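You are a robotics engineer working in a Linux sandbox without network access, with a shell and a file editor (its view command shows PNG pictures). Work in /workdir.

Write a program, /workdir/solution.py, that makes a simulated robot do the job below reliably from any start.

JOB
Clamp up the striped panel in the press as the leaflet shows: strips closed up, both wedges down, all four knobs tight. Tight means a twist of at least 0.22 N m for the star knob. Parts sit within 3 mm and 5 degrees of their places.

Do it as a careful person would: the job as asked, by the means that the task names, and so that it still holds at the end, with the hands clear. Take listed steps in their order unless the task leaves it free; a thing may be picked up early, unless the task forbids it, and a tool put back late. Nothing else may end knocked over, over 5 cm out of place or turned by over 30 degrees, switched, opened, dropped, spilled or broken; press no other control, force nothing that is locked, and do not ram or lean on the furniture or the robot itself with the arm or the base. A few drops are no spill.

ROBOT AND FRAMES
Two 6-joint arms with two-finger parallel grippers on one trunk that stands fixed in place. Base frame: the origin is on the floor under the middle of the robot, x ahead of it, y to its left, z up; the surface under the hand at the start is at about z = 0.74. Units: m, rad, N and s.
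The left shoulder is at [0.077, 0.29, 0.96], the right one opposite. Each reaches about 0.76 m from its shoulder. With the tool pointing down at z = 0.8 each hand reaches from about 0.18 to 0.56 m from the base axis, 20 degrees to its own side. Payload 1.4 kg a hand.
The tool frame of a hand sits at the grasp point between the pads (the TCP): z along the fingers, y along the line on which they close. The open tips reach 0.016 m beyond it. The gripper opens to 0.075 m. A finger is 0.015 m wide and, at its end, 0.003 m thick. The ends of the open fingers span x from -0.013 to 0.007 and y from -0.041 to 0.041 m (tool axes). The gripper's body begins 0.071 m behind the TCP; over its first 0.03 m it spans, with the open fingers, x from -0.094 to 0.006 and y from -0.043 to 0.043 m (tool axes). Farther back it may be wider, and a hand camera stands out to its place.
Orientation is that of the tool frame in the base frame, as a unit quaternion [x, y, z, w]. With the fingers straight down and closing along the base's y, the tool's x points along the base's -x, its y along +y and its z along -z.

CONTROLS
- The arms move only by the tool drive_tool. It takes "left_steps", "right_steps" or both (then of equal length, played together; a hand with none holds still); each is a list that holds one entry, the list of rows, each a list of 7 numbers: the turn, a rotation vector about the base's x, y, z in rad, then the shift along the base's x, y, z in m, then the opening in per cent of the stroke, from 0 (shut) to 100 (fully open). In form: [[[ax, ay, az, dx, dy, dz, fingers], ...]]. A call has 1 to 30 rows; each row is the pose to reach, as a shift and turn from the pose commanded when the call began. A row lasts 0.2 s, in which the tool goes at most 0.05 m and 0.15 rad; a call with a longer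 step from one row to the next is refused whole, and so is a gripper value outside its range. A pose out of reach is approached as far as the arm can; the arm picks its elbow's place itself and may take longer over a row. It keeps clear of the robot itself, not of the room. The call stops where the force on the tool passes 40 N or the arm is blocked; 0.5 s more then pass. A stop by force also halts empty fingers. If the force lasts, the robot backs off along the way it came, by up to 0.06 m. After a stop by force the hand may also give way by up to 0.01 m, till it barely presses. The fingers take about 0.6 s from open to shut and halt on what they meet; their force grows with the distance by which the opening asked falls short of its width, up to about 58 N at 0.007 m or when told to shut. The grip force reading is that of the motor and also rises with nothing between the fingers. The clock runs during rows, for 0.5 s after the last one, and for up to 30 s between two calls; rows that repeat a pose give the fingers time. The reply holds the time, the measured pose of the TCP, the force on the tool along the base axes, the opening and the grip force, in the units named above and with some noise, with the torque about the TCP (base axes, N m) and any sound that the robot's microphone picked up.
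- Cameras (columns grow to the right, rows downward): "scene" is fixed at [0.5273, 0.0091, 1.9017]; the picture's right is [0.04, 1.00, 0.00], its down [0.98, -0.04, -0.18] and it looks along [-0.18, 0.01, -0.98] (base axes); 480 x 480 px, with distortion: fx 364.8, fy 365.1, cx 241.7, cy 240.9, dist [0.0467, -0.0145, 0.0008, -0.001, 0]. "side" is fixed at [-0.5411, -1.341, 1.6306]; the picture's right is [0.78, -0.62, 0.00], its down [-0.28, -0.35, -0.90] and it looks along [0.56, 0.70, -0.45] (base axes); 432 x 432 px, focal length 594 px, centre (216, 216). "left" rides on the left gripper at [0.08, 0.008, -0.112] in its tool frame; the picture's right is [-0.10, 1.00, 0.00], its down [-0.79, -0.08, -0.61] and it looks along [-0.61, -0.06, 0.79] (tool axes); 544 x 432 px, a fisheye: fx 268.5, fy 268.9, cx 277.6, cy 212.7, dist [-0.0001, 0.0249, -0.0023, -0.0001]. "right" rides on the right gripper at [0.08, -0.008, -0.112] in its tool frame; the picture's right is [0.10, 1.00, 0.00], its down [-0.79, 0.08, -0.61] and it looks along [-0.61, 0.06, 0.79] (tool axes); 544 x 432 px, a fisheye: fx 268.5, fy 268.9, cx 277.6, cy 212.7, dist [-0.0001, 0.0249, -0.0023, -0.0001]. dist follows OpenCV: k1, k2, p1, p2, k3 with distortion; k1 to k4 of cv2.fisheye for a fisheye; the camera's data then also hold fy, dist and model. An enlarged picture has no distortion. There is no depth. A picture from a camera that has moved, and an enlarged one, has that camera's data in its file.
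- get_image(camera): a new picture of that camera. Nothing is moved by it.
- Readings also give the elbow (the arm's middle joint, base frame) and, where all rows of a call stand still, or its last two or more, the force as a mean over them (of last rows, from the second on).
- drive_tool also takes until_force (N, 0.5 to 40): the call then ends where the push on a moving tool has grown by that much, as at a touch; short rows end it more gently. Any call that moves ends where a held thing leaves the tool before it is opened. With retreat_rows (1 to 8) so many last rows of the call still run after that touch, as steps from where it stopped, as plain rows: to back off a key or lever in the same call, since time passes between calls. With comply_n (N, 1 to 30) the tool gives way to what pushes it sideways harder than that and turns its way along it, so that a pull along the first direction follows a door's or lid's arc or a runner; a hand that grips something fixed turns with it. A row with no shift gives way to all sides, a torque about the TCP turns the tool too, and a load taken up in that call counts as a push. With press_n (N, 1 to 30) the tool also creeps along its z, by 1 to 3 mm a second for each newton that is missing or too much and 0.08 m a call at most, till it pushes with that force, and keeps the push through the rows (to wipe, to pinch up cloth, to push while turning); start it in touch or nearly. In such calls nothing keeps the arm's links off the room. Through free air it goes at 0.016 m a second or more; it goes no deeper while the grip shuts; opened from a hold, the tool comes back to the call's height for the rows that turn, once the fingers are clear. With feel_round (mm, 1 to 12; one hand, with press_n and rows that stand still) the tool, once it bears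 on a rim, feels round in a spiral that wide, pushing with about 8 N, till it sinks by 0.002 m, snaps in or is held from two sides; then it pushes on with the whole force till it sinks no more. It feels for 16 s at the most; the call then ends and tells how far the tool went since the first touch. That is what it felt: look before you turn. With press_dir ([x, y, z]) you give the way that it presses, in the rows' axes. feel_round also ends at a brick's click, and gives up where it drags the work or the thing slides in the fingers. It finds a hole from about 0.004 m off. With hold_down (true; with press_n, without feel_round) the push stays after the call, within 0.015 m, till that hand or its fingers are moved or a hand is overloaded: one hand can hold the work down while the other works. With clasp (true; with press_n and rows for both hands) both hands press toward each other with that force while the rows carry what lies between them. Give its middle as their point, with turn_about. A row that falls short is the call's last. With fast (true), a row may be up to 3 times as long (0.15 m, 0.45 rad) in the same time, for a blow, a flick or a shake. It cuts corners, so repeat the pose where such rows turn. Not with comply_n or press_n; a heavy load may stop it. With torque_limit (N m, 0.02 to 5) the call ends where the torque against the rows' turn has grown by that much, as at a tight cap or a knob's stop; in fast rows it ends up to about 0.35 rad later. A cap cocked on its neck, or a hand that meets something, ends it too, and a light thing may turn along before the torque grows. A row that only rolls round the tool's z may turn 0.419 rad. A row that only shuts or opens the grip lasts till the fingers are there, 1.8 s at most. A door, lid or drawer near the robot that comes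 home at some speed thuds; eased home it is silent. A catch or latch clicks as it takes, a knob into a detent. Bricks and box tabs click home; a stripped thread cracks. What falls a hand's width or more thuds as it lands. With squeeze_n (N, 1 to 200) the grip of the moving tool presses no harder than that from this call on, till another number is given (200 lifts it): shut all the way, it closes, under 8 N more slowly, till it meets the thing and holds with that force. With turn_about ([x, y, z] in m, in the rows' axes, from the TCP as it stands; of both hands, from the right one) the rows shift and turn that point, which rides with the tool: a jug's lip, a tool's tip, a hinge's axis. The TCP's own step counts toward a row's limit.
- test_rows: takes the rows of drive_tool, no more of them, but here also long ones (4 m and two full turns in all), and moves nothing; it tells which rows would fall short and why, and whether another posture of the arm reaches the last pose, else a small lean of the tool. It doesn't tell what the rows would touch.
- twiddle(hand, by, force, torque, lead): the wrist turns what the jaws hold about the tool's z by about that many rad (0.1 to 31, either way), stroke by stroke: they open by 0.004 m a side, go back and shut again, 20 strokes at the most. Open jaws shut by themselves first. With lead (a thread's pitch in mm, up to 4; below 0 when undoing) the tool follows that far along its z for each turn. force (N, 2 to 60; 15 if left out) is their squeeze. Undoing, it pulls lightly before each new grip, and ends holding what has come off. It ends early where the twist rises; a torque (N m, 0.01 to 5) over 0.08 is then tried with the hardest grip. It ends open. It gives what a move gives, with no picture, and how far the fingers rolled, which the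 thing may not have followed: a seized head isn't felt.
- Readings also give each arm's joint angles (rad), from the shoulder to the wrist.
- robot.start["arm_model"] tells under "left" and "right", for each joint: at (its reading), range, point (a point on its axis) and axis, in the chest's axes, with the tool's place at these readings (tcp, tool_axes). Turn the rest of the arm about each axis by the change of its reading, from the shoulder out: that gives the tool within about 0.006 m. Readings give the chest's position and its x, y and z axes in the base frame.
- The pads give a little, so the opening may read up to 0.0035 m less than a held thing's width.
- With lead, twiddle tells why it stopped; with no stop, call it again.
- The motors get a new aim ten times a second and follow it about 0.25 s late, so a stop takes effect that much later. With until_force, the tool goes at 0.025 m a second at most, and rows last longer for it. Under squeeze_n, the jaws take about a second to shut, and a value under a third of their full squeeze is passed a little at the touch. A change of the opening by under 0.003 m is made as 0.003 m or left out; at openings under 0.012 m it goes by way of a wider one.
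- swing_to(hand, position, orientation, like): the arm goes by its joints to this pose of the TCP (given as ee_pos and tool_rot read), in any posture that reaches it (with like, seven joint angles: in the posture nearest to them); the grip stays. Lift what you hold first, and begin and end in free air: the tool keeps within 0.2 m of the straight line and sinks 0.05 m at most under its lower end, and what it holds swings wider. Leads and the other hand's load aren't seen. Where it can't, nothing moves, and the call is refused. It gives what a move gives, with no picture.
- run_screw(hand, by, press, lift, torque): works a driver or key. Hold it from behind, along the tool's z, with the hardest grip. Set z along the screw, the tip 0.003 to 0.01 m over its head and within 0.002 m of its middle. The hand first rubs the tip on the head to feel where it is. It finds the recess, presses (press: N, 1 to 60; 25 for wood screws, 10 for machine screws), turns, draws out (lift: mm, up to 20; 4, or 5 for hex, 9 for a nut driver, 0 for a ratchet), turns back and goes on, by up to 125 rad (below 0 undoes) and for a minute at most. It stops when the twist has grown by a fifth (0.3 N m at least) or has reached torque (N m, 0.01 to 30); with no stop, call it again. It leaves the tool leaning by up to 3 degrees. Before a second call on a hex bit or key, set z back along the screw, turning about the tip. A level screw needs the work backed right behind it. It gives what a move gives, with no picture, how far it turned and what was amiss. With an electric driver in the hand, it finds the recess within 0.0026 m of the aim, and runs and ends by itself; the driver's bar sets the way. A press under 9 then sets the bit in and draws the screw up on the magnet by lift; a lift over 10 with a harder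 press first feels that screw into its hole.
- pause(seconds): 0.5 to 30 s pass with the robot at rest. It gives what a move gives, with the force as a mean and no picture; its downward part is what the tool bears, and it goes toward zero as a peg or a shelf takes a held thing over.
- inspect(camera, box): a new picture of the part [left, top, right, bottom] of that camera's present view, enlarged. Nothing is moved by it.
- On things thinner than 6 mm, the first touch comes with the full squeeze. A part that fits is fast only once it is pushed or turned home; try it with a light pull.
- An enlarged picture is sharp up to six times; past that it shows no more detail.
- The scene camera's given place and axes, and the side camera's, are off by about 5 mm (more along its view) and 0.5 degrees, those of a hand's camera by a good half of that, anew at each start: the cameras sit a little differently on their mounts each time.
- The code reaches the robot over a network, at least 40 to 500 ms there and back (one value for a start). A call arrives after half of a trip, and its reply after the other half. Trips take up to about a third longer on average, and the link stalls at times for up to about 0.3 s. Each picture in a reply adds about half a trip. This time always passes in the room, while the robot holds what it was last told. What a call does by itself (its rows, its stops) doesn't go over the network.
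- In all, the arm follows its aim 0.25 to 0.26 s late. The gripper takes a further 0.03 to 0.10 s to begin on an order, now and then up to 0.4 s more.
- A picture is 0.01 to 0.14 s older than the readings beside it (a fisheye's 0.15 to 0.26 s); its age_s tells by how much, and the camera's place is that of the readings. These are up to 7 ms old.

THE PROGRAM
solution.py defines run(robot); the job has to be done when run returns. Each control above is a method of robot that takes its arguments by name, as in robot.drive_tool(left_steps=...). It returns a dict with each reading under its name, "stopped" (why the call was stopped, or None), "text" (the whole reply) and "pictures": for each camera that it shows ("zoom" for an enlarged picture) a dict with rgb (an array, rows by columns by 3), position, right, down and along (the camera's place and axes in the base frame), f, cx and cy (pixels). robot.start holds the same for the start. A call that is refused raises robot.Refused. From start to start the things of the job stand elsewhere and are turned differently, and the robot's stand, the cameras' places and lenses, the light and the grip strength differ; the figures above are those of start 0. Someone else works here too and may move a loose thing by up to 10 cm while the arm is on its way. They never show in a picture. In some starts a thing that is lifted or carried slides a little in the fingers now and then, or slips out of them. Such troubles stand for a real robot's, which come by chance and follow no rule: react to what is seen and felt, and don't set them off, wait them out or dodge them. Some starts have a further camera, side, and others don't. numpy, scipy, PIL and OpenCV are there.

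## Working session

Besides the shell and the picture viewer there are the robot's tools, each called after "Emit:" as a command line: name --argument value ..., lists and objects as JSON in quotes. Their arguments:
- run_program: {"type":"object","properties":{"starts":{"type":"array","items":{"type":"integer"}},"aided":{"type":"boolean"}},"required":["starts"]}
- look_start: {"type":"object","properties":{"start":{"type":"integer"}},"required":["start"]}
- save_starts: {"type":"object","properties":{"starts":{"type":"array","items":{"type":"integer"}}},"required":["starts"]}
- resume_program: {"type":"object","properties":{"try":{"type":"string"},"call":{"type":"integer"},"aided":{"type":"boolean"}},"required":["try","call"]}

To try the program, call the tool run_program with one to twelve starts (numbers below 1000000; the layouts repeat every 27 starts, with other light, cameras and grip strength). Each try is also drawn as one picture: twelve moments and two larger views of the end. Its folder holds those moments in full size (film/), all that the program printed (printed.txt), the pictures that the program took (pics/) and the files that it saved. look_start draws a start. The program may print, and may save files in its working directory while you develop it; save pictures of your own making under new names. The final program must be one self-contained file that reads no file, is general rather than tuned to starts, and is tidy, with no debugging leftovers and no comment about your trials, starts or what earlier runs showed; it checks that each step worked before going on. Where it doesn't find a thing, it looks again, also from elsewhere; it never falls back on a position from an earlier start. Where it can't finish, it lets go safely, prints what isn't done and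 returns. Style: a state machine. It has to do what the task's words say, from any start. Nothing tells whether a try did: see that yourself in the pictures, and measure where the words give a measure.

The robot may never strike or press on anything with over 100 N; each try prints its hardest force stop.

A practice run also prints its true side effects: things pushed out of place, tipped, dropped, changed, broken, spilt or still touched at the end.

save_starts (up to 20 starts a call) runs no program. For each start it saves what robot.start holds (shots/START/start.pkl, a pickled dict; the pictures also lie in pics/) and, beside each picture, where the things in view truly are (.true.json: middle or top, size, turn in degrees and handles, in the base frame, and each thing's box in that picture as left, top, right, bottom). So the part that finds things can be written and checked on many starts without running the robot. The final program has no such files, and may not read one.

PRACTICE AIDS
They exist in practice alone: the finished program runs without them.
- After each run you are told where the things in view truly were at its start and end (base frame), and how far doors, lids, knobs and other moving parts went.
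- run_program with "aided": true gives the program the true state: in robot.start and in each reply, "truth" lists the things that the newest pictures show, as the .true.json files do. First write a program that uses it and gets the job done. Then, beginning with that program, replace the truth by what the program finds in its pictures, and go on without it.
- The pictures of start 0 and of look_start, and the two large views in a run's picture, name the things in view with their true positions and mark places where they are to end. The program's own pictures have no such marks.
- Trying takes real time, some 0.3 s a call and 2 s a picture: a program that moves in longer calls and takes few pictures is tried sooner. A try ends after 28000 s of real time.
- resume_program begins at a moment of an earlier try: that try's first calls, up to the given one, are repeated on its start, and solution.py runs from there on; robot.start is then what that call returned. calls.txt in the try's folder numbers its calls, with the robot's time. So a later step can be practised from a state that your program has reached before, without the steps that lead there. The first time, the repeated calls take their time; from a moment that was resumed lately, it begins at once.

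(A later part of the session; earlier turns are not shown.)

```bash
cd /workdir; cat src/a_base.py
```

```text
from contextlib import suppress
from enum import Enum, auto
from itertools import islice, product

import cv2
import numpy as np
from scipy.spatial import ConvexHull
from scipy.spatial.transform import Rotation

cv2.setNumThreads(1)
np.set_printoptions(precision=2, suppress=True, linewidth=220)  #D
def note(*a): print(*[round(float(x), 4) if isinstance(x, (float, np.floating)) else x for x in a], file=open("notes.txt", "a"))  #D

# ---------------------------------------------------------------- geometry

X, Y, Z = np.eye(3)
BENCH = 0.74


def rot(v):
    return cv2.Rodrigues(np.asarray(v, float))[0]


def rotvec(R):
    return Rotation.from_matrix(R).as_rotvec()


def wrap(a, period=2 * np.pi):
    return (a + period / 2) % period - period / 2


def skew(v):
    return np.array([[0, -v[2], v[1]], [v[2], 0, -v[0]], [-v[1], v[0], 0]])


def unit(v):
    return v / np.linalg.norm(v, axis=-1, keepdims=True)


class Pose:
    """A rigid placement; `a @ b` chains two, `a(points)` maps points."""

    def __init__(self, p=(0, 0, 0), R=np.eye(3)):
        self.p, self.R = np.array(p, float), np.array(R, float)

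    @staticmethod
    def flat(x, y, z, yaw=0.0):
        return Pose((x, y, z), rot(Z * yaw))

    def __matmul__(self, other):
        return Pose(self.p + self.R @ other.p, self.R @ other.R)

    def __call__(self, points):
        return np.asarray(points, float) @ self.R.T + self.p

    @property
    def inv(self):
        return Pose(-self.R.T @ self.p, self.R.T)

    @property
    def yaw(self):
        return np.arctan2(self.R[1, 0], self.R[0, 0])

    @property
    def tilt(self):
        return np.arccos(np.clip(self.R[2, 2], -1, 1))

    def shifted(self, d):
        return Pose(self.p + d, self.R)

    def nudged(self, twist, pivot=None):
        """Shift by twist[:3] and turn by twist[3:] about the pivot, in the outer frame's axes."""
        pivot = self.p if pivot is None else pivot
        M = rot(twist[3:])
        return Pose(pivot + M @ (self.p - pivot) + twist[:3], M @ self.R)

    @staticmethod
    def of(twist):
        return Pose(twist[:3], rot(twist[3:]))

    def twist_to(self, other):
        return np.r_[other.p - self.p, rotvec(other.R @ self.R.T)]


def tool_axes(heading, lean=0.0):
    """Jaws level and across the heading; the fingers lean from straight down toward the heading."""
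    return rot(Z * heading) @ rot(-Y * lean) @ np.diag([-1.0, 1.0, -1.0])


# ---------------------------------------------------------------- shapes

BOX_EDGES = [(0, 1), (2, 3), (4, 5), (6, 7), (0, 2), (1, 3), (4, 6), (5, 7), (0, 4), (1, 5), (2, 6), (3, 7)]


def box(x0, x1, y0, y1, z0, z1):
    return np.array([[x, y, z] for x in (x0, x1) for y in (y0, y1) for z in (z0, z1)], float)


def ring(x, y, z, r, n=16):
    a = np.arange(n) * 2 * np.pi / n
    return np.c_[x + r * np.cos(a), y + r * np.sin(a), np.full(n, z)]


def post(x, y, r, z0, z1):
    return np.r_[ring(x, y, z0, r, 10), ring(x, y, z1, r, 10)]


def faces(corners):
    """The planes (normal, offset) round the convex solid with these corners."""
    return np.unique(np.round(ConvexHull(corners).equations, 7), axis=0)


def depth_in(points, solid):
    """Positive inside the solid, negative outside."""
    return -(points @ solid[:, :3].T + solid[:, 3]).max(-1)


def line_samples(a, b, step):
    a, d = np.asarray(a, float), np.subtract(b, a)
    n = max(2, int(np.linalg.norm(d) / step))
    return a + np.outer((np.arange(n) + 0.5) / n, d), np.tile(unit(d), (n, 1))


def loop_samples(points):
    return points, unit(np.roll(points, -1, 0) - np.roll(points, 1, 0))


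class Shape:
    """Convex solids, and points with tangents on the edges that a camera can see; rims show only in outline."""

    def __init__(self, boxes=(), curves=(), studs=(), solids=(), rims=(), step=0.004):
        self.studs, self.rims = studs, rims
        self.solids = [faces(corners) for corners in boxes]
        parts = [self._real(*line_samples(c[a], c[b], step)) for c in boxes for a, b in BOX_EDGES] + list(curves)
        self.P, self.T = (np.concatenate(x) for x in zip(*parts))
        others = [post(x, y, r * 0.97, z0, z1) for x, y, r, z0, z1 in studs] + list(solids)
        self.solids += [faces(corners) for corners in others]
        self.pieces = list(boxes) + others
        self.corners = np.concatenate(self.pieces)
        self.skin = np.concatenate([self.corners, self.P] + [P for P, _ in rims])
        self.low, self.high = self.corners.min(0), self.corners.max(0)
        self.middle = (self.low + self.high) / 2
        self.radius = np.linalg.norm(self.corners - self.middle, axis=1).max()

    def _real(self, P, T):
        """Drop edge points that lie inside the union of the boxes or on a flat part of its skin."""
        u = unit(np.cross(T, [0.36, 0.48, 0.8]))
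        a = (np.arange(16) * np.pi / 8 + 0.1)[:, None, None]
        around = P + 3e-4 * (np.cos(a) * u + np.sin(a) * np.cross(T, u))
        filled = np.any([depth_in(around, s) > 0 for s in self.solids], 0).sum(0)
        keep = (np.abs(filled - 8) > 1) & (filled < 15)
        return P[keep], T[keep]

    def edges(self, eye):
        """The fixed edges and the outlines of the round studs as seen from the eye."""
        parts = [(self.P, self.T)]
        for P, T in self.rims:
            outline = ~self.hides(P, 2 * P - eye)
            parts.append((P[outline], T[outline]))
        for x, y, r, z0, z1 in self.studs:
            toward = np.arctan2(eye[1] - y, eye[0] - x)
            half = np.arccos(r / max(np.hypot(eye[0] - x, eye[1] - y), 1.01 * r))
            for a in (toward - half, toward + half):
                u, v = x + r * np.cos(a), y + r * np.sin(a)
                parts.append(line_samples((u, v, z0), (u, v, z1), 0.0025))
        return tuple(np.concatenate(x) for x in zip(*parts))

    def gap(self, points, beyond):
        """About how near the points come to this shape; anything over `beyond` is not told apart."""
        points = points[np.all((points > self.low - beyond) & (points < self.high + beyond), 1)]
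        return min(beyond, *(-depth_in(points, s).max() for s in self.solids)) if len(points) else beyond

    def hides(self, points, eye):
        """Which of the points this shape covers from the eye (all in its own frame)."""
        D = eye - points
        along = np.clip(((self.middle - points) * D).sum(1) / (D * D).sum(1), 0, 1)
        near = np.flatnonzero(np.linalg.norm(points + along[:, None] * D - self.middle, axis=1) < self.radius)
        covered = np.zeros(len(points), bool)
        for solid in self.solids if len(near) else ():
            if np.any(depth_in(eye, solid) > 0):
                continue
            height = points[near] @ solid[:, :3].T + solid[:, 3] + 1e-4
            slope = D[near] @ solid[:, :3].T
            slope[np.abs(slope) < 1e-12] = 1e-12
            t = -height / slope
            covered[near] |= np.where(slope < 0, t, 0).max(1).clip(0) < np.where(slope > 0, t, 1).min(1).clip(None, 1)
        return covered


def gap_between(shape, other, pose, beyond):
    """About how near another shape, at that pose in this one's frame, comes to it."""
    middle = pose(other.middle)
    if np.linalg.norm(middle - np.clip(middle, shape.low, shape.high)) > other.radius + beyond:
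        return beyond
    return min(shape.gap(pose(other.skin), beyond), other.gap(pose.inv(shape.skin), beyond))


# The press's frame: origin on the bench amid the studs, x toward the fence.
RUNNER_TOP, PANEL_TOP, BAR_TOP, STUD_TOP = 0.032, 0.050, 0.070, 0.084
FENCE_X, RAIL_END_X, RAIL_Y = 0.1085, -0.084, 0.1212
STUD_X, STUD_Y, SLOT_Y = 0.1213, 0.0551, 0.1002
STRIP_HALF, STRIP_HEIGHT, TONGUE = 0.120, 0.018, 0.004


def press_shape():
    boxes = [box(-0.1362, 0.1360, -0.1422, 0.1422, 0, 0.012), box(FENCE_X, 0.1345, -0.1362, 0.1362, 0.012, 0.047)]
    curves, studs = [], []
    for s in (-1, 1):
        block = box(-0.1343, -0.1030, s * 0.0821, s * 0.1182, 0.012, 0.0472)
        block[[5, 7], 0] = -0.1085
        boxes += [block,
                  box(RAIL_END_X, FENCE_X, s * RAIL_Y, s * 0.1362, 0.012, 0.041),
                  box(-0.1103, FENCE_X, s * STUD_Y - 0.013, s * STUD_Y + 0.013, 0.012, RUNNER_TOP),
                  box(-0.1343, -0.1103, s * STUD_Y - 0.013, s * STUD_Y + 0.013, 0.012, 0.047)]
        for e in (-1, 1):
            studs.append((e * STUD_X, s * STUD_Y, 0.004, 0.047, STUD_TOP - 0.001))
            curves += [loop_samples(ring(e * STUD_X, s * STUD_Y, STUD_TOP, 0.003, 8)),
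                       loop_samples(ring(e * 0.0902, s * 0.0221, 0.01201, 0.0038, 8))]
    return Shape(boxes, curves, studs)


def strip_shape(width, tongues=False):
    """Along x, standing on z = 0; the width is that of the top face."""
    boxes = [box(-STRIP_HALF, STRIP_HALF, -width / 2, width / 2, 0, STRIP_HEIGHT)]
    if tongues:
        boxes.append(box(-STRIP_HALF, STRIP_HALF, -width / 2 - TONGUE, width / 2 + TONGUE, 0.006, 0.012))
    return Shape(boxes)


def bar_shape():
    holes = [loop_samples(ring(e * STUD_X, 0, 0.02001, 0.005, 14)) for e in (-1, 1)]
    return Shape([box(-0.136, 0.136, -0.013, 0.013, 0, 0.020)], holes)


def wedge_shape():
    """The upright face looks along +x, the sloping one along -x."""
    body = box(-0.0135, 0.0135, -0.015, 0.015, 0, 0.045)
    body[[0, 2], 0] = -0.0065
    return Shape([body], step=0.002)


def knob_shape():
    """A lobe points along x."""
    a = np.arange(42) * np.pi / 21
    r = 0.0175 + 0.0013 * np.cos(6 * a)
    stars = [np.c_[r * np.cos(a), r * np.sin(a), np.full(len(a), z)] for z in (0.0105, 0.0203)]
    return Shape(curves=[loop_samples(ring(0, 0, 0.02201, r, n)) for r, n in ((0.00624, 24), (0.0043, 20))],
                 rims=[loop_samples(c) for c in stars + [ring(0, 0, 0.02201, 0.0161, 30), ring(0, 0, 0, 0.010, 32)]],
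                 studs=[(0, 0, 0.010, 0, 0.0105)], solids=[post(0, 0, 0.0165, 0.0105, 0.0219)])


def leaflet_shape():
    """The sheet's foot lies along y; it leans back toward +x on its stand."""
    sheet = np.array([[0, -0.209, 0.004], [0, 0.209, 0.004], [0.15, 0.209, 0.268], [0.15, -0.209, 0.268]])
    return Shape(curves=[line_samples(a, b, 0.006) for a, b in zip(sheet, np.roll(sheet, 1, 0))],
                 solids=[np.r_[sheet, box(0, 0.193, -0.209, 0.209, 0, 0.001)]])


SHAPES = {"press": press_shape(), "leaflet": leaflet_shape(), "wide ash": strip_shape(0.036), "narrow ash": strip_shape(0.026),
          "wide walnut": strip_shape(0.028, True), "narrow walnut": strip_shape(0.020, True),
          "bar": bar_shape(), "wedge": wedge_shape(), "knob": knob_shape()}


# ---------------------------------------------------------------- pictures

class View:
    """One picture with its lens; points are given in the camera's own frame."""

    def __init__(self, picture):
        u, _, v = np.linalg.svd(np.array([picture["right"], picture["down"], picture["along"]], float).T)
        self.given = Pose(picture["position"], u @ v)
        self.rgb = np.asarray(picture["rgb"])
        self.focal = np.array([picture["f"], picture.get("fy", picture["f"])], float)
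        self.centre = np.array([picture["cx"], picture["cy"]], float)
        self.dist = np.array(picture.get("dist", np.zeros(5)), float)
        self.fisheye = picture.get("model") == "fisheye"
        self.size = np.array(self.rgb.shape[1::-1])
        self._smooth = self._maps = None

    def pixels(self, C):
        k, xy = self.dist, C[..., :2]
        if self.fisheye:
            r = np.linalg.norm(xy, axis=-1)
            t = np.arctan2(r, C[..., 2])
            s = t * t
            n = xy * (t * (1 + s * (k[0] + s * (k[1] + s * (k[2] + s * k[3])))) / np.maximum(r, 1e-9))[..., None]
        else:
            n = xy / np.maximum(C[..., 2:], 1e-4)
            s = np.minimum((n * n).sum(-1, keepdims=True), 2)
            n = n * (1 + s * (k[0] + s * (k[1] + s * k[4])) + 2 * (n @ k[[3, 2]])[..., None]) + s * k[[3, 2]]
        return n * self.focal + self.centre

    def shows(self, C, margin=4):
        uv = self.pixels(C)
        inside = (C[..., 2] > 0.03) & np.all((uv > margin) & (uv < self.size - 1 - margin), -1)
        return inside & (np.linalg.norm(uv - self.centre, axis=-1) < 1.1 * self.focal[0]) if self.fisheye else inside

    def gradient(self, C):
        """Pixels per metre of a point's motion: N x 2 x 3."""
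        uv = self.pixels(C)
        return np.stack([(self.pixels(C + 1e-5 * e) - uv) / 1e-5 for e in (X, Y, Z)], -1)

    @property
    def smooth(self):
        if self._smooth is None:
            self._smooth = cv2.GaussianBlur(np.sqrt(self.rgb.astype(np.float32) + 8) * 16, (0, 0), 0.7)
        return self._smooth

    @property
    def edge_maps(self):
        """For each of eight normal directions, the distance to the nearest edge that has it."""
        if self._maps is None:
            image = cv2.GaussianBlur(self.smooth, (0, 0), 0.8)
            gx, gy = cv2.Sobel(image, -1, 1, 0), cv2.Sobel(image, -1, 0, 1)
            size = np.hypot(gx, gy)
            best = size.argmax(2)[..., None]
            gx, gy = (np.take_along_axis(g, best, 2)[..., 0] for g in (gx, gy))
            low = max(12.0, 3.0 * np.percentile(size.max(2), 30))
            edge = cv2.Canny(gx.astype(np.int16), gy.astype(np.int16), low, 1.8 * low, L2gradient=True) > 0
            direction = np.arctan2(gy, gx) * 8 / np.pi
            self._maps = np.stack([cv2.distanceTransform(
                np.uint8(~(edge & (np.abs(wrap(direction - k, 8)) < 1.1))), cv2.DIST_L2, 3) for k in range(8)])
        return self._maps

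    def edge_peaks(self, uv, normal, reach, keep=3):
        """Offsets and strengths of the clearest colour steps along each normal."""
        s = np.arange(-reach - 1.5, reach + 1.51, 0.5)
        along = np.c_[-normal[:, 1], normal[:, 0]]
        profile = 0
        for side in (-1.5, 0, 1.5):
            g = ((uv + side * along)[:, None] + s[:, None] * normal[:, None]).astype(np.float32)
            profile = profile + cv2.remap(self.smooth, g[..., 0], g[..., 1], cv2.INTER_CUBIC, borderMode=cv2.BORDER_REPLICATE)
        step = np.linalg.norm(profile[:, 2:] - profile[:, :-2], axis=2) / 5.2
        a, b, c = step[:, :-2], step[:, 1:-1], step[:, 2:]
        strength = np.where((b > a) & (b >= c) & (b > 2.5), b, 0)
        offset = s[2:-2] + np.clip(0.25 * (a - c) / np.minimum(a - 2 * b + c, -1e-6), -0.5, 0.5)
        order = np.argsort(-strength, 1)[:, :keep]
        return np.take_along_axis(offset, order, 1), np.take_along_axis(strength, order, 1)
```

```bash
cd /workdir; cat tmp/w6.sh; grep -vE 'guess|^move|still|^CALL|^look|grasp change|twist|^  pic|^SITS|any rest|retry' runs/085_start470/notes.txt | sed -n '/STATE CLOSE_STRIP/,$p' | tail -n 150 | cut -c1-220
```

```text
#!/bin/bash
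for d in runs/$1_start*; do echo -n "${d#runs/}: "; grep -E '^strip 6 short|wedge in|wedge low|wedge on|WT|^TRUTH|TROUBLE' $d/notes.txt | awk '/^strip 6/{s=$0;n++;next} {if(s){print s; print n; s=""} print}' | sed -E 's/([0-9]\.[0-9])[0-9]+/\1/g; s/  +/ /g; s/\[ /[/g; s/ \]/]/g; s/strip 6 short ([^ ]*) slack (\[[^]]*\]).*/s6 \2/; s/TRUTH.*(we.*we.*)/T \1/; s/SLACK //; s/wedge //; s/WT ([^ ]*) \[([^]]*)\].*/\1=\2/; s/on ([^ ]*) .*/on \1/' | uniq | tr '\n' '|' | sed 's/| /|/g' | cut -c1-1100; echo; done
strip 5 short 6.7059 slack [5.5  5.72] [6.8  6.5  6.28 6.07 5.45]
strip 5 short 5.6107 slack [5.21 5.43] [5.91 5.52 5.5  5.09 5.12]
STATE LAY_STRIP 306 476.6
GROOVE 1 0.15 88 [149.11 104.69 113.63 114.77 178.21] 5.2783 [0.47 0.54 0.74]
  ratio 0.649
FETCH wide ash left lean 0.15  cost 0 2 [0.47 0.54 0.74] 0.0 direct
  on edge? wide ash 0.9163 0.2504
   -> 0.9163 0.2504 0.0
pick wide ash seen off [-2.54  2.44  0.    0.    0.    4.86] 0.58
arrived [-0.75  0.13 -0.78] [-1.  -1.3  1.2]
gripped wide ash 0.0356 0.036 off [1.42 0.28 1.37]
STATE CLOSE_STRIP 328 509.6
strip 6 short 3.3381 slack [4.5  4.25] [3.64 3.15 3.33 3.25 3.33 3.56]
strip 6 short 3.4907 slack [4.32 3.67] [3.93 3.12 3.35 3.17 3.31 3.38]
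strip 6 short 2.9102 slack [4.39 3.27] [3.38 2.85 2.94 2.86 2.91 3.01]
strip 6 short 2.7686 slack [3.73 3.19] [3.2  2.64 2.76 2.69 2.79 2.8 ]
strip 6 short 3.457 slack [3.95 3.27] [3.54 2.9  3.06 2.99 3.3  3.12]
STATE SET_WEDGE 352 536.7
TROUBLE the wedge is not where it was expected
STATE RECOVER 357 549.8
STATE SURVEY 360 553.3
SURVEY [('press', 0), ('leaflet', 0), ('bar', 1.7), ('bar', 1.7), ('knob', 1.7), ('knob', 1.6), ('wedge', 1.9), ('wedge', 1.8), ('knob', 1.5), ('knob', 1.4), ('stranger', 0), ('stranger', 0)]
MISSING [] 
STATE SET_WEDGE 371 559.2
SLOPE right 0.82 0.39 147 turned by 0 [ 0.33 -0.02  0.74]
SLOPE right 0.82 0.37 147 turned by 0 [ 0.52 -0.42  0.74]
FETCH wedge right lean 0.15  cost 0 0 [ 0.33 -0.02  0.74] 0.0 direct
pick wedge seen off [-3.54 -3.71  0.    0.    0.    4.54] 0.9
arrived [-0.11 -0.52 -0.27] [ 1.7 -0.5  0.9]
gripped wedge 0.029 0.03 off [ 0.68 -0.47  0.51]
TROUBLE the wedge is not seen in the fingers
STATE RECOVER 399 623.4
STATE SURVEY 409 634.2
SURVEY [('press', 0), ('leaflet', 0), ('bar', 1.7), ('bar', 1.7), ('knob', 1.7), ('knob', 1.5), ('wedge', 1.9), ('wedge', 1.6), ('knob', 1.5), ('knob', 1.4), ('stranger', 0), ('stranger', 0)]
MISSING [] 
STATE SET_WEDGE 420 641.1
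SLOPE right 0.9 0.45 147 turned by 0 [ 0.48 -0.14  0.74]
SLOPE right 0.89 0.4 147 turned by 0 [ 0.52 -0.41  0.74]
FETCH wedge right lean 0.15  cost 0 0 [ 0.48 -0.14  0.74] 0.0 direct
TROUBLE the wedge is not where it was expected
STATE RECOVER 429 677.0
STATE SURVEY 432 679.0
SURVEY [('press', 0), ('leaflet', 0), ('bar', 1.7), ('bar', 1.7), ('knob', 1.7), ('knob', 1.7), ('knob', 1.5), ('wedge', 1.7), ('wedge', 1.5), ('knob', 1.4), ('stranger', 0), ('stranger', 0)]
MISSING [] 
STATE SET_WEDGE 443 685.8
SLOPE right 0.9 0.44 147 turned by 0 [ 0.48 -0.14  0.74]
SLOPE right 0.96 0.42 147 turned by 0 [ 0.52 -0.41  0.74]
FETCH wedge right lean 0.15  cost 0 0 [ 0.48 -0.14  0.74] 0.0 direct
TROUBLE the wedge is not where it was expected
STATE RECOVER 452 726.6
STATE SURVEY 455 728.6
SURVEY [('press', 0), ('leaflet', 0), ('bar', 1.7), ('bar', 1.6), ('knob', 1.7), ('knob', 1.6), ('knob', 1.5), ('wedge', 1.6), ('knob', 1.4), ('wedge', 1.3), ('stranger', 0), ('stranger', 0)]
MISSING [] 
STATE SET_WEDGE 466 735.5
SLOPE right 0.93 0.49 147 turned by 0 [ 0.48 -0.14  0.74]
SLOPE right 0.86 0.45 147 turned by 0 [ 0.52 -0.41  0.74]
FETCH wedge right lean 0.15  cost 0 0 [ 0.48 -0.14  0.74] 0.0 direct
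pick wedge seen off [-5.38 -0.89  0.    0.    0.   -2.82] 0.67
TROUBLE a narrow ash has been moved
STATE RECOVER 476 778.0
STATE SURVEY 479 779.9
SURVEY [('press', 0), ('leaflet', 0), ('bar', 1.7), ('bar', 1.7), ('knob', 1.8), ('knob', 1.7), ('knob', 1.5), ('wedge', 1.4), ('knob', 1.3), ('wedge', 1.2), ('stranger', 0), ('stranger', 0)]
MISSING [] 
STATE SET_WEDGE 490 786.8
SLOPE right 0.79 0.46 147 turned by 0 [ 0.48 -0.14  0.74]
SLOPE right 0.89 0.43 147 turned by 0 [ 0.52 -0.41  0.74]
FETCH wedge right lean 0.15  cost 0 0 [ 0.48 -0.14  0.74] 0.0 direct
pick wedge seen off [-3.96 -0.52  0.    0.    0.    3.81] 0.78
arrived [-0.63 -0.19 -1.09] [-1.7 -0.6  1.1]
gripped wedge 0.0292 0.03 off [ 1.35 -0.15  1.23]
TROUBLE the wedge is not seen in the fingers
STATE RECOVER 515 843.5
STATE SURVEY 525 854.6
SURVEY [('press', 0), ('leaflet', 0), ('bar', 1.8), ('bar', 1.6), ('knob', 1.7), ('knob', 1.6), ('knob', 1.5), ('knob', 1.4), ('wedge', 1.3), ('wedge', 1.0), ('stranger', 0), ('stranger', 0)]
MISSING [] 
STATE SET_WEDGE 536 861.3
SLOPE right 0.97 0.44 147 turned by 0 [ 0.47 -0.15  0.74]
SLOPE right 0.91 0.44 147 turned by 0 [ 0.52 -0.41  0.74]
FETCH wedge right lean 0.15  cost 0 0 [ 0.47 -0.15  0.74] 0.0 direct
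pick wedge seen off [-2.7 -0.7  0.   0.   0.  -7.2] 0.86
TROUBLE a narrow ash has been moved
STATE RECOVER 545 905.6
STATE SURVEY 548 907.2
SURVEY [('press', 0), ('leaflet', 0), ('bar', 1.7), ('bar', 1.7), ('knob', 1.8), ('knob', 1.7), ('knob', 1.5), ('knob', 1.4), ('wedge', 1.1), ('stranger', 0), ('stranger', 0), ('stranger', 0)]
MISSING ['wedge'] 
STATE SEARCH 559 914.0
SURVEY [('press', 0), ('leaflet', 0), ('bar', 1.7), ('bar', 1.7), ('knob', 1.8), ('knob', 1.7), ('knob', 1.5), ('knob', 1.4), ('wedge', 1.1), ('stranger', 0), ('stranger', 0), ('stranger', 0)]
MISSING ['wedge'] 
  search 0 0.0 [ 530.89 -422.16  740.  ] 27.9704 0.9642 0.7528
  search 0 1.6 [ 554.28 -430.81  753.5 ] 31.0335 1.0 1.0
  search 0 1.4 [ 552.37 -430.2   746.42] 31.3934 1.0 1.0
STATE SET_WEDGE 575 975.5
SLOPE right 0.82 0.47 147 turned by 0 [ 0.47 -0.15  0.74]
SLOPE right 0.82 0.39 147 turned by 0 [ 0.52 -0.41  0.74]
FETCH wedge right lean 0.15  cost 0 0 [ 0.47 -0.15  0.74] 0.0 direct
pick wedge seen off [-2.43 -0.15  0.    0.    0.   10.82] 0.84
arrived [-1.03 -1.39 -1.31] [-1.4 -0.7  0.6]
gripped wedge 0.029 0.03 off [ 0.76 -1.24  1.17]
  wedge miss [ 0.31 -0.6  -0.  ] [ 0.65  0.57 14.43  3.44] SLACK [10.4  9.8]
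  wedge in [-100.99  -99.77   51.57] SLACK [11.   10.13]
  wedge miss [-0.87 -0.6  -0.  ] [1.76 5.51 3.2  2.32] SLACK [10.82 10.52]
  wedge in [-101.69 -100.68   50.71] SLACK [11.17 10.45]
  wedge miss [-0.37  0.86 -0.  ] [ 1.27  0.77 -0.83 -0.03] SLACK [10.82 10.51]
  wedge in [-101.34  -99.14   50.85] SLACK [11.1  10.68]
  wedge miss [ 0.4   0.81 -0.  ] [ 0.1  -1.38  0.32 -0.45] SLACK [11.39 11.35]
  wedge in [-99.82 -99.05  50.65] SLACK [11.32 10.85]
  wedge miss [ 0.24 -0.71 -0.  ] [1.62 1.57 0.12 1.1 ] SLACK [10.79 10.81]
  wedge in [-100.63 -100.46   50.62] SLACK [11.24 10.72]
  wedge miss [-0.31  0.53 -0.  ] [ 0.81 -3.58 -9.35 -3.01] SLACK [11.05 11.11]
  wedge in [-100.84  -99.46   50.39] SLACK [11.47 10.96]
  wedge miss [-0.06 -0.59 -0.  ] [ 0.39 -1.17  3.4  -0.35] SLACK [11.52 11.66]
  wedge in [-100.97 -100.64   50.87] SLACK [11.79 11.57]
  wedge miss [-0.66 -0.39  0.  ] [ -0.37  -1.   -10.35  -0.75] SLACK [11.36 11.54]
  wedge in [-101.43 -100.38   51.07] SLACK [11.49 11.4 ]
  wedge miss [-0.3   0.69 -0.  ] [ 2.62  2.62  7.1  -1.61] SLACK [11.61 11.74]
  wedge in [-101.4   -99.4    50.69] SLACK [11.99 12.13]
  wedge miss [ 2.08 -0.85 -0.  ] [ 0.17 -0.56  5.19  0.81] SLACK [11.92 12.34]
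  wedge in [ -99.84 -100.88   51.34] SLACK [11.83 12.13]
TROUBLE a wedge does not enter its slot
STATE RECOVER 685 1082.9
STATE SURVEY 695 1093.8
SURVEY [('press', 0), ('leaflet', 0), ('bar', 1.7), ('bar', 1.7), ('knob', 1.8), ('knob', 1.7), ('knob', 1.5), ('knob', 1.4), ('wedge', 1.1), ('stranger', 0), ('stranger', 0), ('stranger', 0)]
MISSING ['wedge'] 
STATE SEARCH 706 1100.5
SURVEY [('press', 0), ('leaflet', 0), ('bar', 1.7), ('bar', 1.7), ('knob', 1.8), ('knob', 1.7), ('knob', 1.5), ('knob', 1.4), ('wedge', 1.1), ('stranger', 0), ('stranger', 0), ('stranger', 0)]
MISSING ['wedge'] 
  search 0 0.0 [ 530.78 -423.38  740.  ] 16.708 1.0 1.0
  search 0 0.0 [ 530.22 -420.3   740.  ] 132.0426 0.9141 0.7601
  search 0 1.6 [ 514.57 -422.2   755.  ] 132.8108 0.5766 0.4721
  search 0 1.6 [ 557.15 -434.46  755.  ] 132.1045 0.6479 0.4268
STATE SET_WEDGE 725 1188.2
SLOPE right 0.97 0.45 147 turned by 0 [ 0.47 -0.15  0.74]
SLOPE right 0.84 0.37 147 turned by 0 [ 0.52 -0.41  0.74]
FETCH wedge right lean 0.15  cost 0 0 [ 0.47 -0.15  0.74] 0.0 direct
pick wedge seen off [-2.44 -0.33  0.    0.    0.    4.61] 0.87
TROUBLE a bar has been moved
STATE RECOVER 734 1207.8
STATE SURVEY 737 1209.3
SURVEY [('press', 0), ('leaflet', 0), ('bar', 1.8), ('bar', 1.6), ('knob', 1.8), ('knob', 1.7), ('knob', 1.5), ('knob', 1.3), ('stranger', 0), ('stranger', 0), ('stranger', 0), ('stranger', 0)]
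MISSING ['wedge'] 
STATE SEARCH 748 1216.0
SURVEY [('press', 0), ('leaflet', 0), ('bar', 1.7), ('bar', 1.7), ('knob', 1.7), ('knob', 1.7), ('knob', 1.5), ('knob', 1.4), ('stranger', 0), ('stranger', 0), ('stranger', 0), ('stranger', 0)]
MISSING ['wedge'] 
  search 0 1.6 [ 508.59 -418.74  753.5 ] 25.5251 1.0 1.0
  search 0 1.4 [ 552.63 -431.06  746.42] 26.9271 0.9629 0.9156
STATE SET_WEDGE 764 1282.7
SLOPE right 0.88 0.39 147 turned by 0 [ 0.52 -0.41  0.74]
FETCH wedge right lean 0.15  cost 0 0 [ 0.52 -0.41  0.74] 0.0 direct
TROUBLE the wedge is not where it was expected
STATE GIVE_UP 770 1293.2
```

```bash
cd /workdir; grep -vE 'guess|^move|still|^CALL|twist|^SITS' runs/085_start470/notes.txt | sed -n '/STATE CLOSE_STRIP 328/,/STATE SURVEY 409/p' | cut -c1-330
```

```text
STATE CLOSE_STRIP 328 509.6
look left agree 0.9366 cam [-0.26 -0.13  0.15 -0.25 -0.45 -0.22] [('press', 632, 0.89, 0.0), ('wide ash', 57, 1.0, 1.0), ('narrow walnut', 53, 1.0, 1.0), ('narrow ash', 54, 0.95, 0.69), ('wide walnut', 63, 0.96, 0.82), ('narrow ash', 79, 0.99, 0.92), ('bar', 129, 1.0, 1.0), ('wide ash', 156, 0.97, 0.82), ('narrow walnut', 97, 0.
  pic 66
look left agree 0.8847 cam [-0.51  0.19 -0.56  0.84  0.61 -0.15] [('press', 562, 0.83, 0.0), ('wide ash', 26, 1.0, 1.0), ('narrow walnut', 50, 1.0, 1.0), ('narrow ash', 46, 1.0, 1.0), ('wide walnut', 45, 0.96, 0.63), ('narrow ash', 57, 0.87, 0.31), ('bar', 111, 0.97, 0.94), ('wide ash', 131, 0.85, 0.36), ('narrow walnut', 65, 0.
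  pic 67
strip 6 short 3.3381 slack [4.5  4.25] [3.64 3.15 3.33 3.25 3.33 3.56]
look left agree 0.8708 cam [ 0.06 -0.   -0.06  0.09 -0.07 -0.4 ] [('press', 563, 0.81, 0.0), ('wide ash', 25, 1.0, 1.0), ('narrow walnut', 51, 1.0, 1.0), ('narrow ash', 47, 1.0, 1.0), ('wide walnut', 46, 0.96, 0.69), ('narrow ash', 59, 0.84, 0.39), ('bar', 111, 0.98, 0.97), ('wide ash', 131, 0.83, 0.36), ('narrow walnut', 65, 0.
  pic 68
strip 6 short 3.4907 slack [4.32 3.67] [3.93 3.12 3.35 3.17 3.31 3.38]
look left agree 0.8735 cam [-0.25 -0.03 -0.16  0.16 -0.02  0.06] [('press', 566, 0.83, 0.0), ('wide ash', 26, 1.0, 1.0), ('narrow walnut', 50, 1.0, 1.0), ('narrow ash', 46, 1.0, 1.0), ('wide walnut', 46, 0.96, 0.68), ('narrow ash', 59, 0.82, 0.39), ('bar', 109, 0.99, 0.98), ('wide ash', 138, 0.82, 0.36), ('narrow walnut', 67, 0.
  pic 69
strip 6 short 2.9102 slack [4.39 3.27] [3.38 2.85 2.94 2.86 2.91 3.01]
look left agree 0.8756 cam [-0.05  0.02 -0.07 -0.08  0.07 -0.14] [('press', 570, 0.83, 0.0), ('wide ash', 26, 1.0, 1.0), ('narrow walnut', 50, 1.0, 1.0), ('narrow ash', 46, 1.0, 1.0), ('wide walnut', 46, 0.96, 0.68), ('narrow ash', 61, 0.82, 0.36), ('bar', 109, 0.98, 0.86), ('wide ash', 143, 0.85, 0.43), ('narrow walnut', 69, 0.
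  pic 70
strip 6 short 2.7686 slack [3.73 3.19] [3.2  2.64 2.76 2.69 2.79 2.8 ]
look left agree 0.9147 cam [-0.03  0.01 -0.29 -0.1   0.47 -0.66] [('press', 685, 0.84, 0.0), ('wide ash', 57, 1.0, 1.0), ('narrow walnut', 53, 1.0, 1.0), ('narrow ash', 58, 0.96, 0.76), ('wide walnut', 75, 0.96, 0.85), ('narrow ash', 93, 0.98, 0.92), ('bar', 125, 0.99, 0.92), ('wide ash', 186, 0.97, 0.87), ('narrow walnut', 105,
  pic 71
strip 6 short 3.457 slack [3.95 3.27] [3.54 2.9  3.06 2.99 3.3  3.12]
STATE SET_WEDGE 352 536.7
  any rest wedge 0.2449 0.0198
  retry wedge 0.483 0.2451
look right agree 0.3741 cam [ 0.21 -0.35  0.77  0.67 -2.2  -0.48] [('bar', 56, 0.52, 0.24), ('knob', 91, 0.11, 0.04), ('wedge', 147, 0.48, 0.25)]
  pic 72
TROUBLE the wedge is not where it was expected
STATE RECOVER 357 549.8
STATE SURVEY 360 553.3
SURVEY [('press', 0), ('leaflet', 0), ('bar', 1.7), ('bar', 1.7), ('knob', 1.7), ('knob', 1.6), ('wedge', 1.9), ('wedge', 1.8), ('knob', 1.5), ('knob', 1.4), ('stranger', 0), ('stranger', 0)]
MISSING [] 
STATE SET_WEDGE 371 559.2
look right agree 0.9259 cam [ 1.81 -1.54  0.91 -4.13  5.24  0.34] [('press', 538, 0.87, 0.0), ('wide ash', 69, 0.96, 0.96), ('narrow walnut', 81, 0.99, 0.99), ('narrow ash', 95, 1.0, 1.0), ('wide walnut', 115, 0.97, 0.86), ('narrow ash', 118, 1.0, 1.0), ('narrow walnut', 109, 0.98, 0.99), ('wide ash', 143, 0.97, 0.83), ('wedge',
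  pic 73
SLOPE right 0.82 0.39 147 turned by 0 [ 0.33 -0.02  0.74]
  any rest wedge 0.1905 0.0584
look right agree 0.6039 cam [ 1.27 -1.14  0.64 -1.68 -2.49 -0.15] [('bar', 54, 0.52, 0.24), ('wedge', 147, 0.9, 0.74), ('knob', 82, 0.12, 0.09)]
  pic 74
SLOPE right 0.82 0.37 147 turned by 0 [ 0.52 -0.42  0.74]
FETCH wedge right lean 0.15  cost 0 0 [ 0.33 -0.02  0.74] 0.0 direct
look right agree 0.5518 cam [ 2.64  0.78  1.63  0.31 -2.29  0.4 ] [('press', 638, 0.29, 0.0), ('wide ash', 53, 0.88, 0.3), ('narrow walnut', 50, 0.87, 0.44), ('narrow ash', 45, 0.88, 0.39), ('wide walnut', 48, 0.81, 0.4), ('narrow ash', 41, 0.82, 0.27), ('narrow walnut', 49, 0.88, 0.44), ('wide ash', 117, 0.88, 0.26), ('wedge', 
  pic 75
pick wedge seen off [-3.54 -3.71  0.    0.    0.    4.54] 0.9
arrived [-0.11 -0.52 -0.27] [ 1.7 -0.5  0.9]
gripped wedge 0.029 0.03 off [ 0.68 -0.47  0.51]
look right agree 0.558 cam [ 0.   -0.22 -0.57 -0.57  3.38 -1.59] [('press', 514, 0.3, 0.0), ('wide ash', 55, 0.9, 0.35), ('narrow walnut', 52, 0.86, 0.35), ('narrow ash', 43, 0.88, 0.28), ('wide walnut', 47, 0.81, 0.34), ('narrow ash', 41, 0.87, 0.33), ('narrow walnut', 41, 0.86, 0.45), ('wide ash', 83, 0.8, 0.25), ('wedge', 95,
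  pic 76
  grasp change [  1.05   0.07  -2.51  -1.76 -18.72  -6.81]
look right agree 0.415 cam [-1.82  1.07 -0.41  3.18  3.46 -0.09] [('press', 626, 0.22, 0.0), ('wide ash', 69, 0.5, 0.45), ('narrow walnut', 76, 0.53, 0.66), ('narrow ash', 85, 0.47, 0.33), ('wide walnut', 96, 0.03, 0.02), ('narrow ash', 105, 0.16, 0.06), ('narrow walnut', 102, 0.44, 0.27), ('wide ash', 164, 0.25, 0.1), ('bar', 1
  pic 77
  grasp change [ 0.5  -0.01  0.08  0.98 15.96 -0.01]
look right agree 0.3864 cam [ 2.    3.45 -0.53  4.27  1.84  0.44] [('press', 633, 0.37, 0.0), ('wide ash', 73, 0.07, 0.12), ('narrow walnut', 74, 0.04, 0.03), ('narrow ash', 85, 0.03, 0.01), ('wide walnut', 96, 0.04, 0.01), ('narrow ash', 107, 0.13, 0.05), ('narrow walnut', 103, 0.14, 0.04), ('wide ash', 166, 0.35, 0.33), ('bar'
  pic 78
  grasp change [-0.34 -0.01  0.12  0.56 -8.59  0.05]
TROUBLE the wedge is not seen in the fingers
STATE RECOVER 399 623.4
look right agree 0.4809 cam [-2.33  2.7   0.78  1.07  4.54 -1.34] [('press', 444, 0.44, 0.0), ('wide ash', 89, 0.41, 0.34), ('narrow walnut', 101, 0.55, 0.61), ('narrow ash', 110, 0.51, 0.43), ('wide walnut', 107, 0.08, 0.03), ('narrow ash', 88, 0.07, 0.02), ('narrow walnut', 82, 0.5, 0.54), ('wide ash', 98, 0.12, 0.04), ('bar',
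  pic 79
  grasp change [-0.05  0.02 -0.11  0.09 -4.01  0.18]
STATE SURVEY 409 634.2
```

```bash
cd /workdir; cat src/c_fit.py; cat tmp/mm.py
```

```text
# ---------------------------------------------------------------- matching shapes to pictures

FIXED = np.zeros((6, 0))
RANDOM = np.random.default_rng(1)


def lying(shift, turn):
    """The spread of a thing that may slide and turn on a level surface."""
    return np.diag([shift, shift, 0, 0, 0, turn])[:, [0, 1, 5]]


def loose(shift, turn):
    return np.diag(np.r_[np.broadcast_to(shift, 3), np.broadcast_to(turn, 3)])


class Item:
    """A shape in a match. The spread's columns are its one-sigma twists; a rider moves with the camera.

    A match tells how much of its edges is in view (seen), which share of that meets an edge in the
    picture (agree), that share for the edges that fix its least certain motion (firm), and whether
    any edge that runs across its length is met (pinned).
    """

    def __init__(self, shape, pose, spread=FIXED, rides=False, measured=True, outline=False):
        self.shape, self.start, self.pose, self.spread = shape, pose, pose, spread
        self.rides, self.measured, self.outline = rides, measured, outline
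        self.seen, self.agree, self.firm, self.pinned, self.found = 0, 0.0, 0.0, False, False

    @property
    def quality(self):
        return (self.agree + self.firm) / 2 if self.spread.size else self.agree


class Match:
    """Finds the camera's and the items' poses at which the items' edges meet those in the pictures."""

    def __init__(self, views, camera, spread, items):
        self.views, self.start, self.camera, self.spread, self.items = views, camera, camera, spread, items
        ends = np.cumsum([spread.shape[1]] + [item.spread.shape[1] for item in items])
        self.own = slice(0, ends[0])
        for item, a, b in zip(items, ends, ends[1:]):
            item.own = slice(a, b)
        self.z = np.zeros(ends[-1])
        self.cov = np.eye(ends[-1])
        self.score = self.agree = 0.0
        self._place(self.z)
        self._sample()

    def _place(self, z):
        self.z = z
        self.camera = self.start.nudged(self.spread @ z[self.own])
        for item in self.items:
            item.pose = item.start.nudged(item.spread @ z[item.own])
            item.frame = self.start if item.rides else self.camera
            item.local = item.frame.inv @ item.pose

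    def _sample(self):
        """Choose the edge points that are in view, each in the sharpest picture that shows it."""
        self.groups = []
        eyes = [item.local.inv for item in self.items]
        for item, eye in zip(self.items, eyes):
            if not item.measured:
                continue
            P, T = item.shape.edges(eye.p)
            C = item.local(P)
            which = np.full(len(P), -1)
            for k, view in sorted(enumerate(self.views), key=lambda e: e[1].focal[0]):
                which[view.shows(C)] = k
            keep = np.flatnonzero(which >= 0)
            for other, inward in zip(self.items, eyes):
                if len(keep) and not item.outline:
                    keep = keep[~other.shape.hides(inward(C[keep]), inward.p)]
            for k, view in enumerate(self.views):
                mine = keep[which[keep] == k]
                if len(mine):
                    length = np.linalg.norm(view.pixels(item.local(P[mine] + 1e-3 * T[mine])) - view.pixels(C[mine]), axis=1)
                    self.groups.append((item, view, P[mine], T[mine], np.clip(length * 1.5, 0, 1)))

    def _project(self):
        """For each picture: the points' pixels, normals, weights, items, whether their edge runs crosswise, and their motion per variable."""
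        out = {}
        for item, view, P, T, weight in self.groups:
            C = item.local(P)
            uv, G = view.pixels(C), view.gradient(C)
            tangent = unit(np.einsum("nij,nj->ni", G, T @ item.local.R.T) + 1e-9)
            G = G @ item.frame.R.T
            J = np.zeros((len(P), 2, len(self.z)))
            lever = P @ item.pose.R.T
            J[..., item.own] = np.concatenate([G, np.cross(lever[:, None], G)], 2) @ item.spread
            if not item.rides:
                lever = lever + item.pose.p - self.camera.p
                J[..., self.own] = -np.concatenate([G, np.cross(lever[:, None], G)], 2) @ self.spread
            owner = np.full(len(P), self.items.index(item))
            out.setdefault(view, []).append((uv, np.c_[-tangent[:, 1], tangent[:, 0]], weight, owner, np.abs(T[:, 0]) < 0.5, J))
        return [(view, *(np.concatenate(x) for x in zip(*parts))) for view, parts in out.items()]

    def search(self, tries=3, crowd=1200):
        """Anneal a crowd of guesses on the edge maps, then refine the best distinct ones."""
        total = sum(len(group[2]) for group in self.groups)
        if total < 12:
            return self.refine()
        parts = []
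        for view, uv, normal, weight, *_, J in self._project():
            pick = RANDOM.random(len(uv)) < weight * 350 / total
            facing = np.round(np.arctan2(normal[pick, 1], normal[pick, 0]) * 8 / np.pi).astype(int) % 8
            parts.append((view, np.float32(uv[pick]), facing, np.float32(J[pick])))
        motion = np.concatenate([J.reshape(-1, len(self.z)) for *_, J in parts])
        _, size, axes = np.linalg.svd(motion / np.sqrt(max(len(motion), 1) / 2), full_matrices=False)
        axes, size = axes[size > 1.0], size[size > 1.0]
        if not len(size):
            return self.refine()
        parts = [(view, uv, facing, J @ np.float32(axes.T)) for view, uv, facing, J in parts]

        def cost(guesses, blur):
            misses = []
            for view, uv, facing, J in parts:
                at = (uv[..., None] + J @ np.float32(guesses.T) + 0.5).astype(np.int32)
                x, y = np.clip(at[:, 0], 0, view.size[0] - 1), np.clip(at[:, 1], 0, view.size[1] - 1)
                misses.append(np.minimum(view.edge_maps[facing[:, None], y, x] / blur, 1))
            return np.concatenate(misses).mean(0) + 0.004 * (guesses ** 2).sum(1)

        guesses = RANDOM.normal(size=(2 * crowd, len(size))) * 1.2
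        guesses[0] = 0
        for blur in np.geomspace(np.clip(size[0] * 0.6, 3, 14), 2.5, 6):
            best = guesses[np.argsort(cost(guesses, blur))[:crowd // 12]]
            step = np.minimum(blur * 0.45 / size, 0.6)
            guesses = np.r_[best, np.repeat(best, 11, 0) + RANDOM.normal(size=(11 * len(best), len(size))) * step]
        guesses = guesses[np.argsort(cost(guesses, 2.5))]
        results = []
        for _ in range(tries):
            if len(guesses):
                self._place(guesses[0] @ axes)
                self.refine((5, 3, 2))
                results.append((self.score, self.z))
                guesses = guesses[np.linalg.norm((guesses - guesses[0]) * size, axis=1) > 4]
        self._place(max(results, key=lambda r: r[0])[1])
        return self.refine((3, 2, 2))

    def brightness(self, C):
        """The pictures' brightness at points in the camera's frame, or NaN where they are hidden."""
        points, shade = C.reshape(-1, 3), np.full(C.shape[:-1], np.nan).ravel()
        hidden = np.any([item.shape.hides(item.local.inv(points), item.local.inv.p) for item in self.items], 0)
        for view in self.views:
            uv, shown = np.float32(view.pixels(points)), view.shows(points) & ~hidden
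            shade[shown] = cv2.remap(np.float32(view.rgb).mean(2), uv[:, :1], uv[:, 1:], cv2.INTER_LINEAR)[shown, 0]
        return shade.reshape(C.shape[:-1])

    def rivals(self, item, starts, spread):
        """Search for one item alone, from each of the starts."""
        others = [Item(other.shape, item.frame @ other.local, measured=False) for other in self.items if other is not item]
        return [Match(self.views, item.frame, FIXED, [Item(item.shape, start, spread)] + others).search(3, 720).items[0] for start in starts]

    def retry(self, item, starts, spread, margin=0.03):
        """Keep the rival of the item that fits better than it by the margin."""
        best = max(self.rivals(item, starts, spread), key=lambda rival: rival.quality * min(2 * rival.seen / item.seen, 1))
        if best.quality > item.quality + margin and best.agree > item.agree + margin and 2 * best.seen > item.seen:
            self._adopt(item, best)

    def slide(self, item, spread):
        """Shift a long item along itself to where an end of it is clearly seen."""
        rivals = self.rivals(item, [item.pose @ Pose(k * 0.006 * X) for k in range(-7, 8)], spread)
        best = max(rivals, key=lambda rival: rival.quality * rival.pinned)
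        note("  slide", (item.pose.inv @ best.pose).p * 1e3, best.pinned, best.agree, best.firm, "was", item.agree, item.firm)  #D
        if best.pinned and best.firm > 0.5 and best.agree > max(item.agree, 0.7):
            self._adopt(item, best)

    def _adopt(self, item, rival):
        item.start, self.z[item.own] = rival.pose, 0
        self._place(self.z)
        self.refine()

    def refine(self, reaches=(5, 3, 2, 2)):
        """Robust least squares on the colour steps found across the edges."""
        self._sample()
        for item in self.items:
            item.seen, item.agree, item.firm = 0, 0.0, 0.0
        if not self.groups:
            return self
        for reach in reaches:
            rows = [(np.einsum("ni,nik->nk", normal, J), weight, owner, crosswise, *view.edge_peaks(uv, normal, reach))
                    for view, uv, normal, weight, owner, crosswise, J in self._project()]
            A, weight, owner, crosswise, offset, strength = (np.concatenate(x) for x in zip(*rows))
            trust = np.minimum(strength / 10, 1) * (strength / np.maximum(strength[:, :1], 1e-6)) ** 0.5
            step = np.zeros(len(self.z))
            for width in np.geomspace(reach / 2, max(reach / 5, 0.5), 4):
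                miss = offset - (A @ step)[:, None]
                pull = trust / (1 + (miss / width) ** 2) ** 2
                nearest = pull.argmax(1)[:, None]
                w = np.take_along_axis(pull, nearest, 1)[:, 0] * weight / max(width, 1.2) ** 2
                information = (A.T * w) @ A + np.eye(len(step))
                step = np.linalg.solve(information, A.T @ (w * np.take_along_axis(offset, nearest, 1)[:, 0]) - self.z)
            self._place(self.z + step)
        hit = ((np.abs(offset - (A @ step)[:, None]) < 1.0) & (strength > 3)).any(1) * weight
        for k, item in enumerate(self.items):
            item.seen, item.pinned = weight[owner == k].sum(), hit[(owner == k) & crosswise].sum() > 4
            item.agree = hit[owner == k].sum() / max(item.seen, 1)
            mine = A[owner == k, item.own]
            if mine.size:
                whole, met = ((mine.T * w[owner == k]) @ mine + np.eye(mine.shape[1]) for w in (weight, hit))
                item.firm = np.linalg.eigvals(np.linalg.solve(whole, met)).real.min()
        self.cov = np.linalg.inv(information)
        self.agree = hit.sum() / max(weight.sum(), 1)
        self.score = self.agree - 0.002 * self.z @ self.z
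        return self
import sys
from PIL import Image, ImageDraw
d=sys.argv[1]; ns=[int(a) for a in sys.argv[2:]]
ims=[Image.open(f'runs/{d}/m{n:03d}.jpg').convert('RGB') for n in ns]
H=600
ims=[im.resize((int(im.width*H/im.height),H)) for im in ims]
rows=[];cur=[];w=0
for im in ims:
    if w+im.width>1600 and cur: rows.append(cur);cur=[];w=0
    cur.append(im);w+=im.width
rows.append(cur)
out=Image.new('RGB',(max(sum(i.width for i in r) for r in rows),H*len(rows)))
k=0
for j,r in enumerate(rows):
    x=0
    for im in r:
        ImageDraw.Draw(im).text((4,4),str(ns[k]),fill=(255,255,0));k+=1
        out.paste(im,(x,j*H));x+=im.width
out.save('tmp/mm.png')
```

```bash
cd /workdir; python tmp/mm.py 085_start470 72 73 74 75
```

```text
(no output)
```

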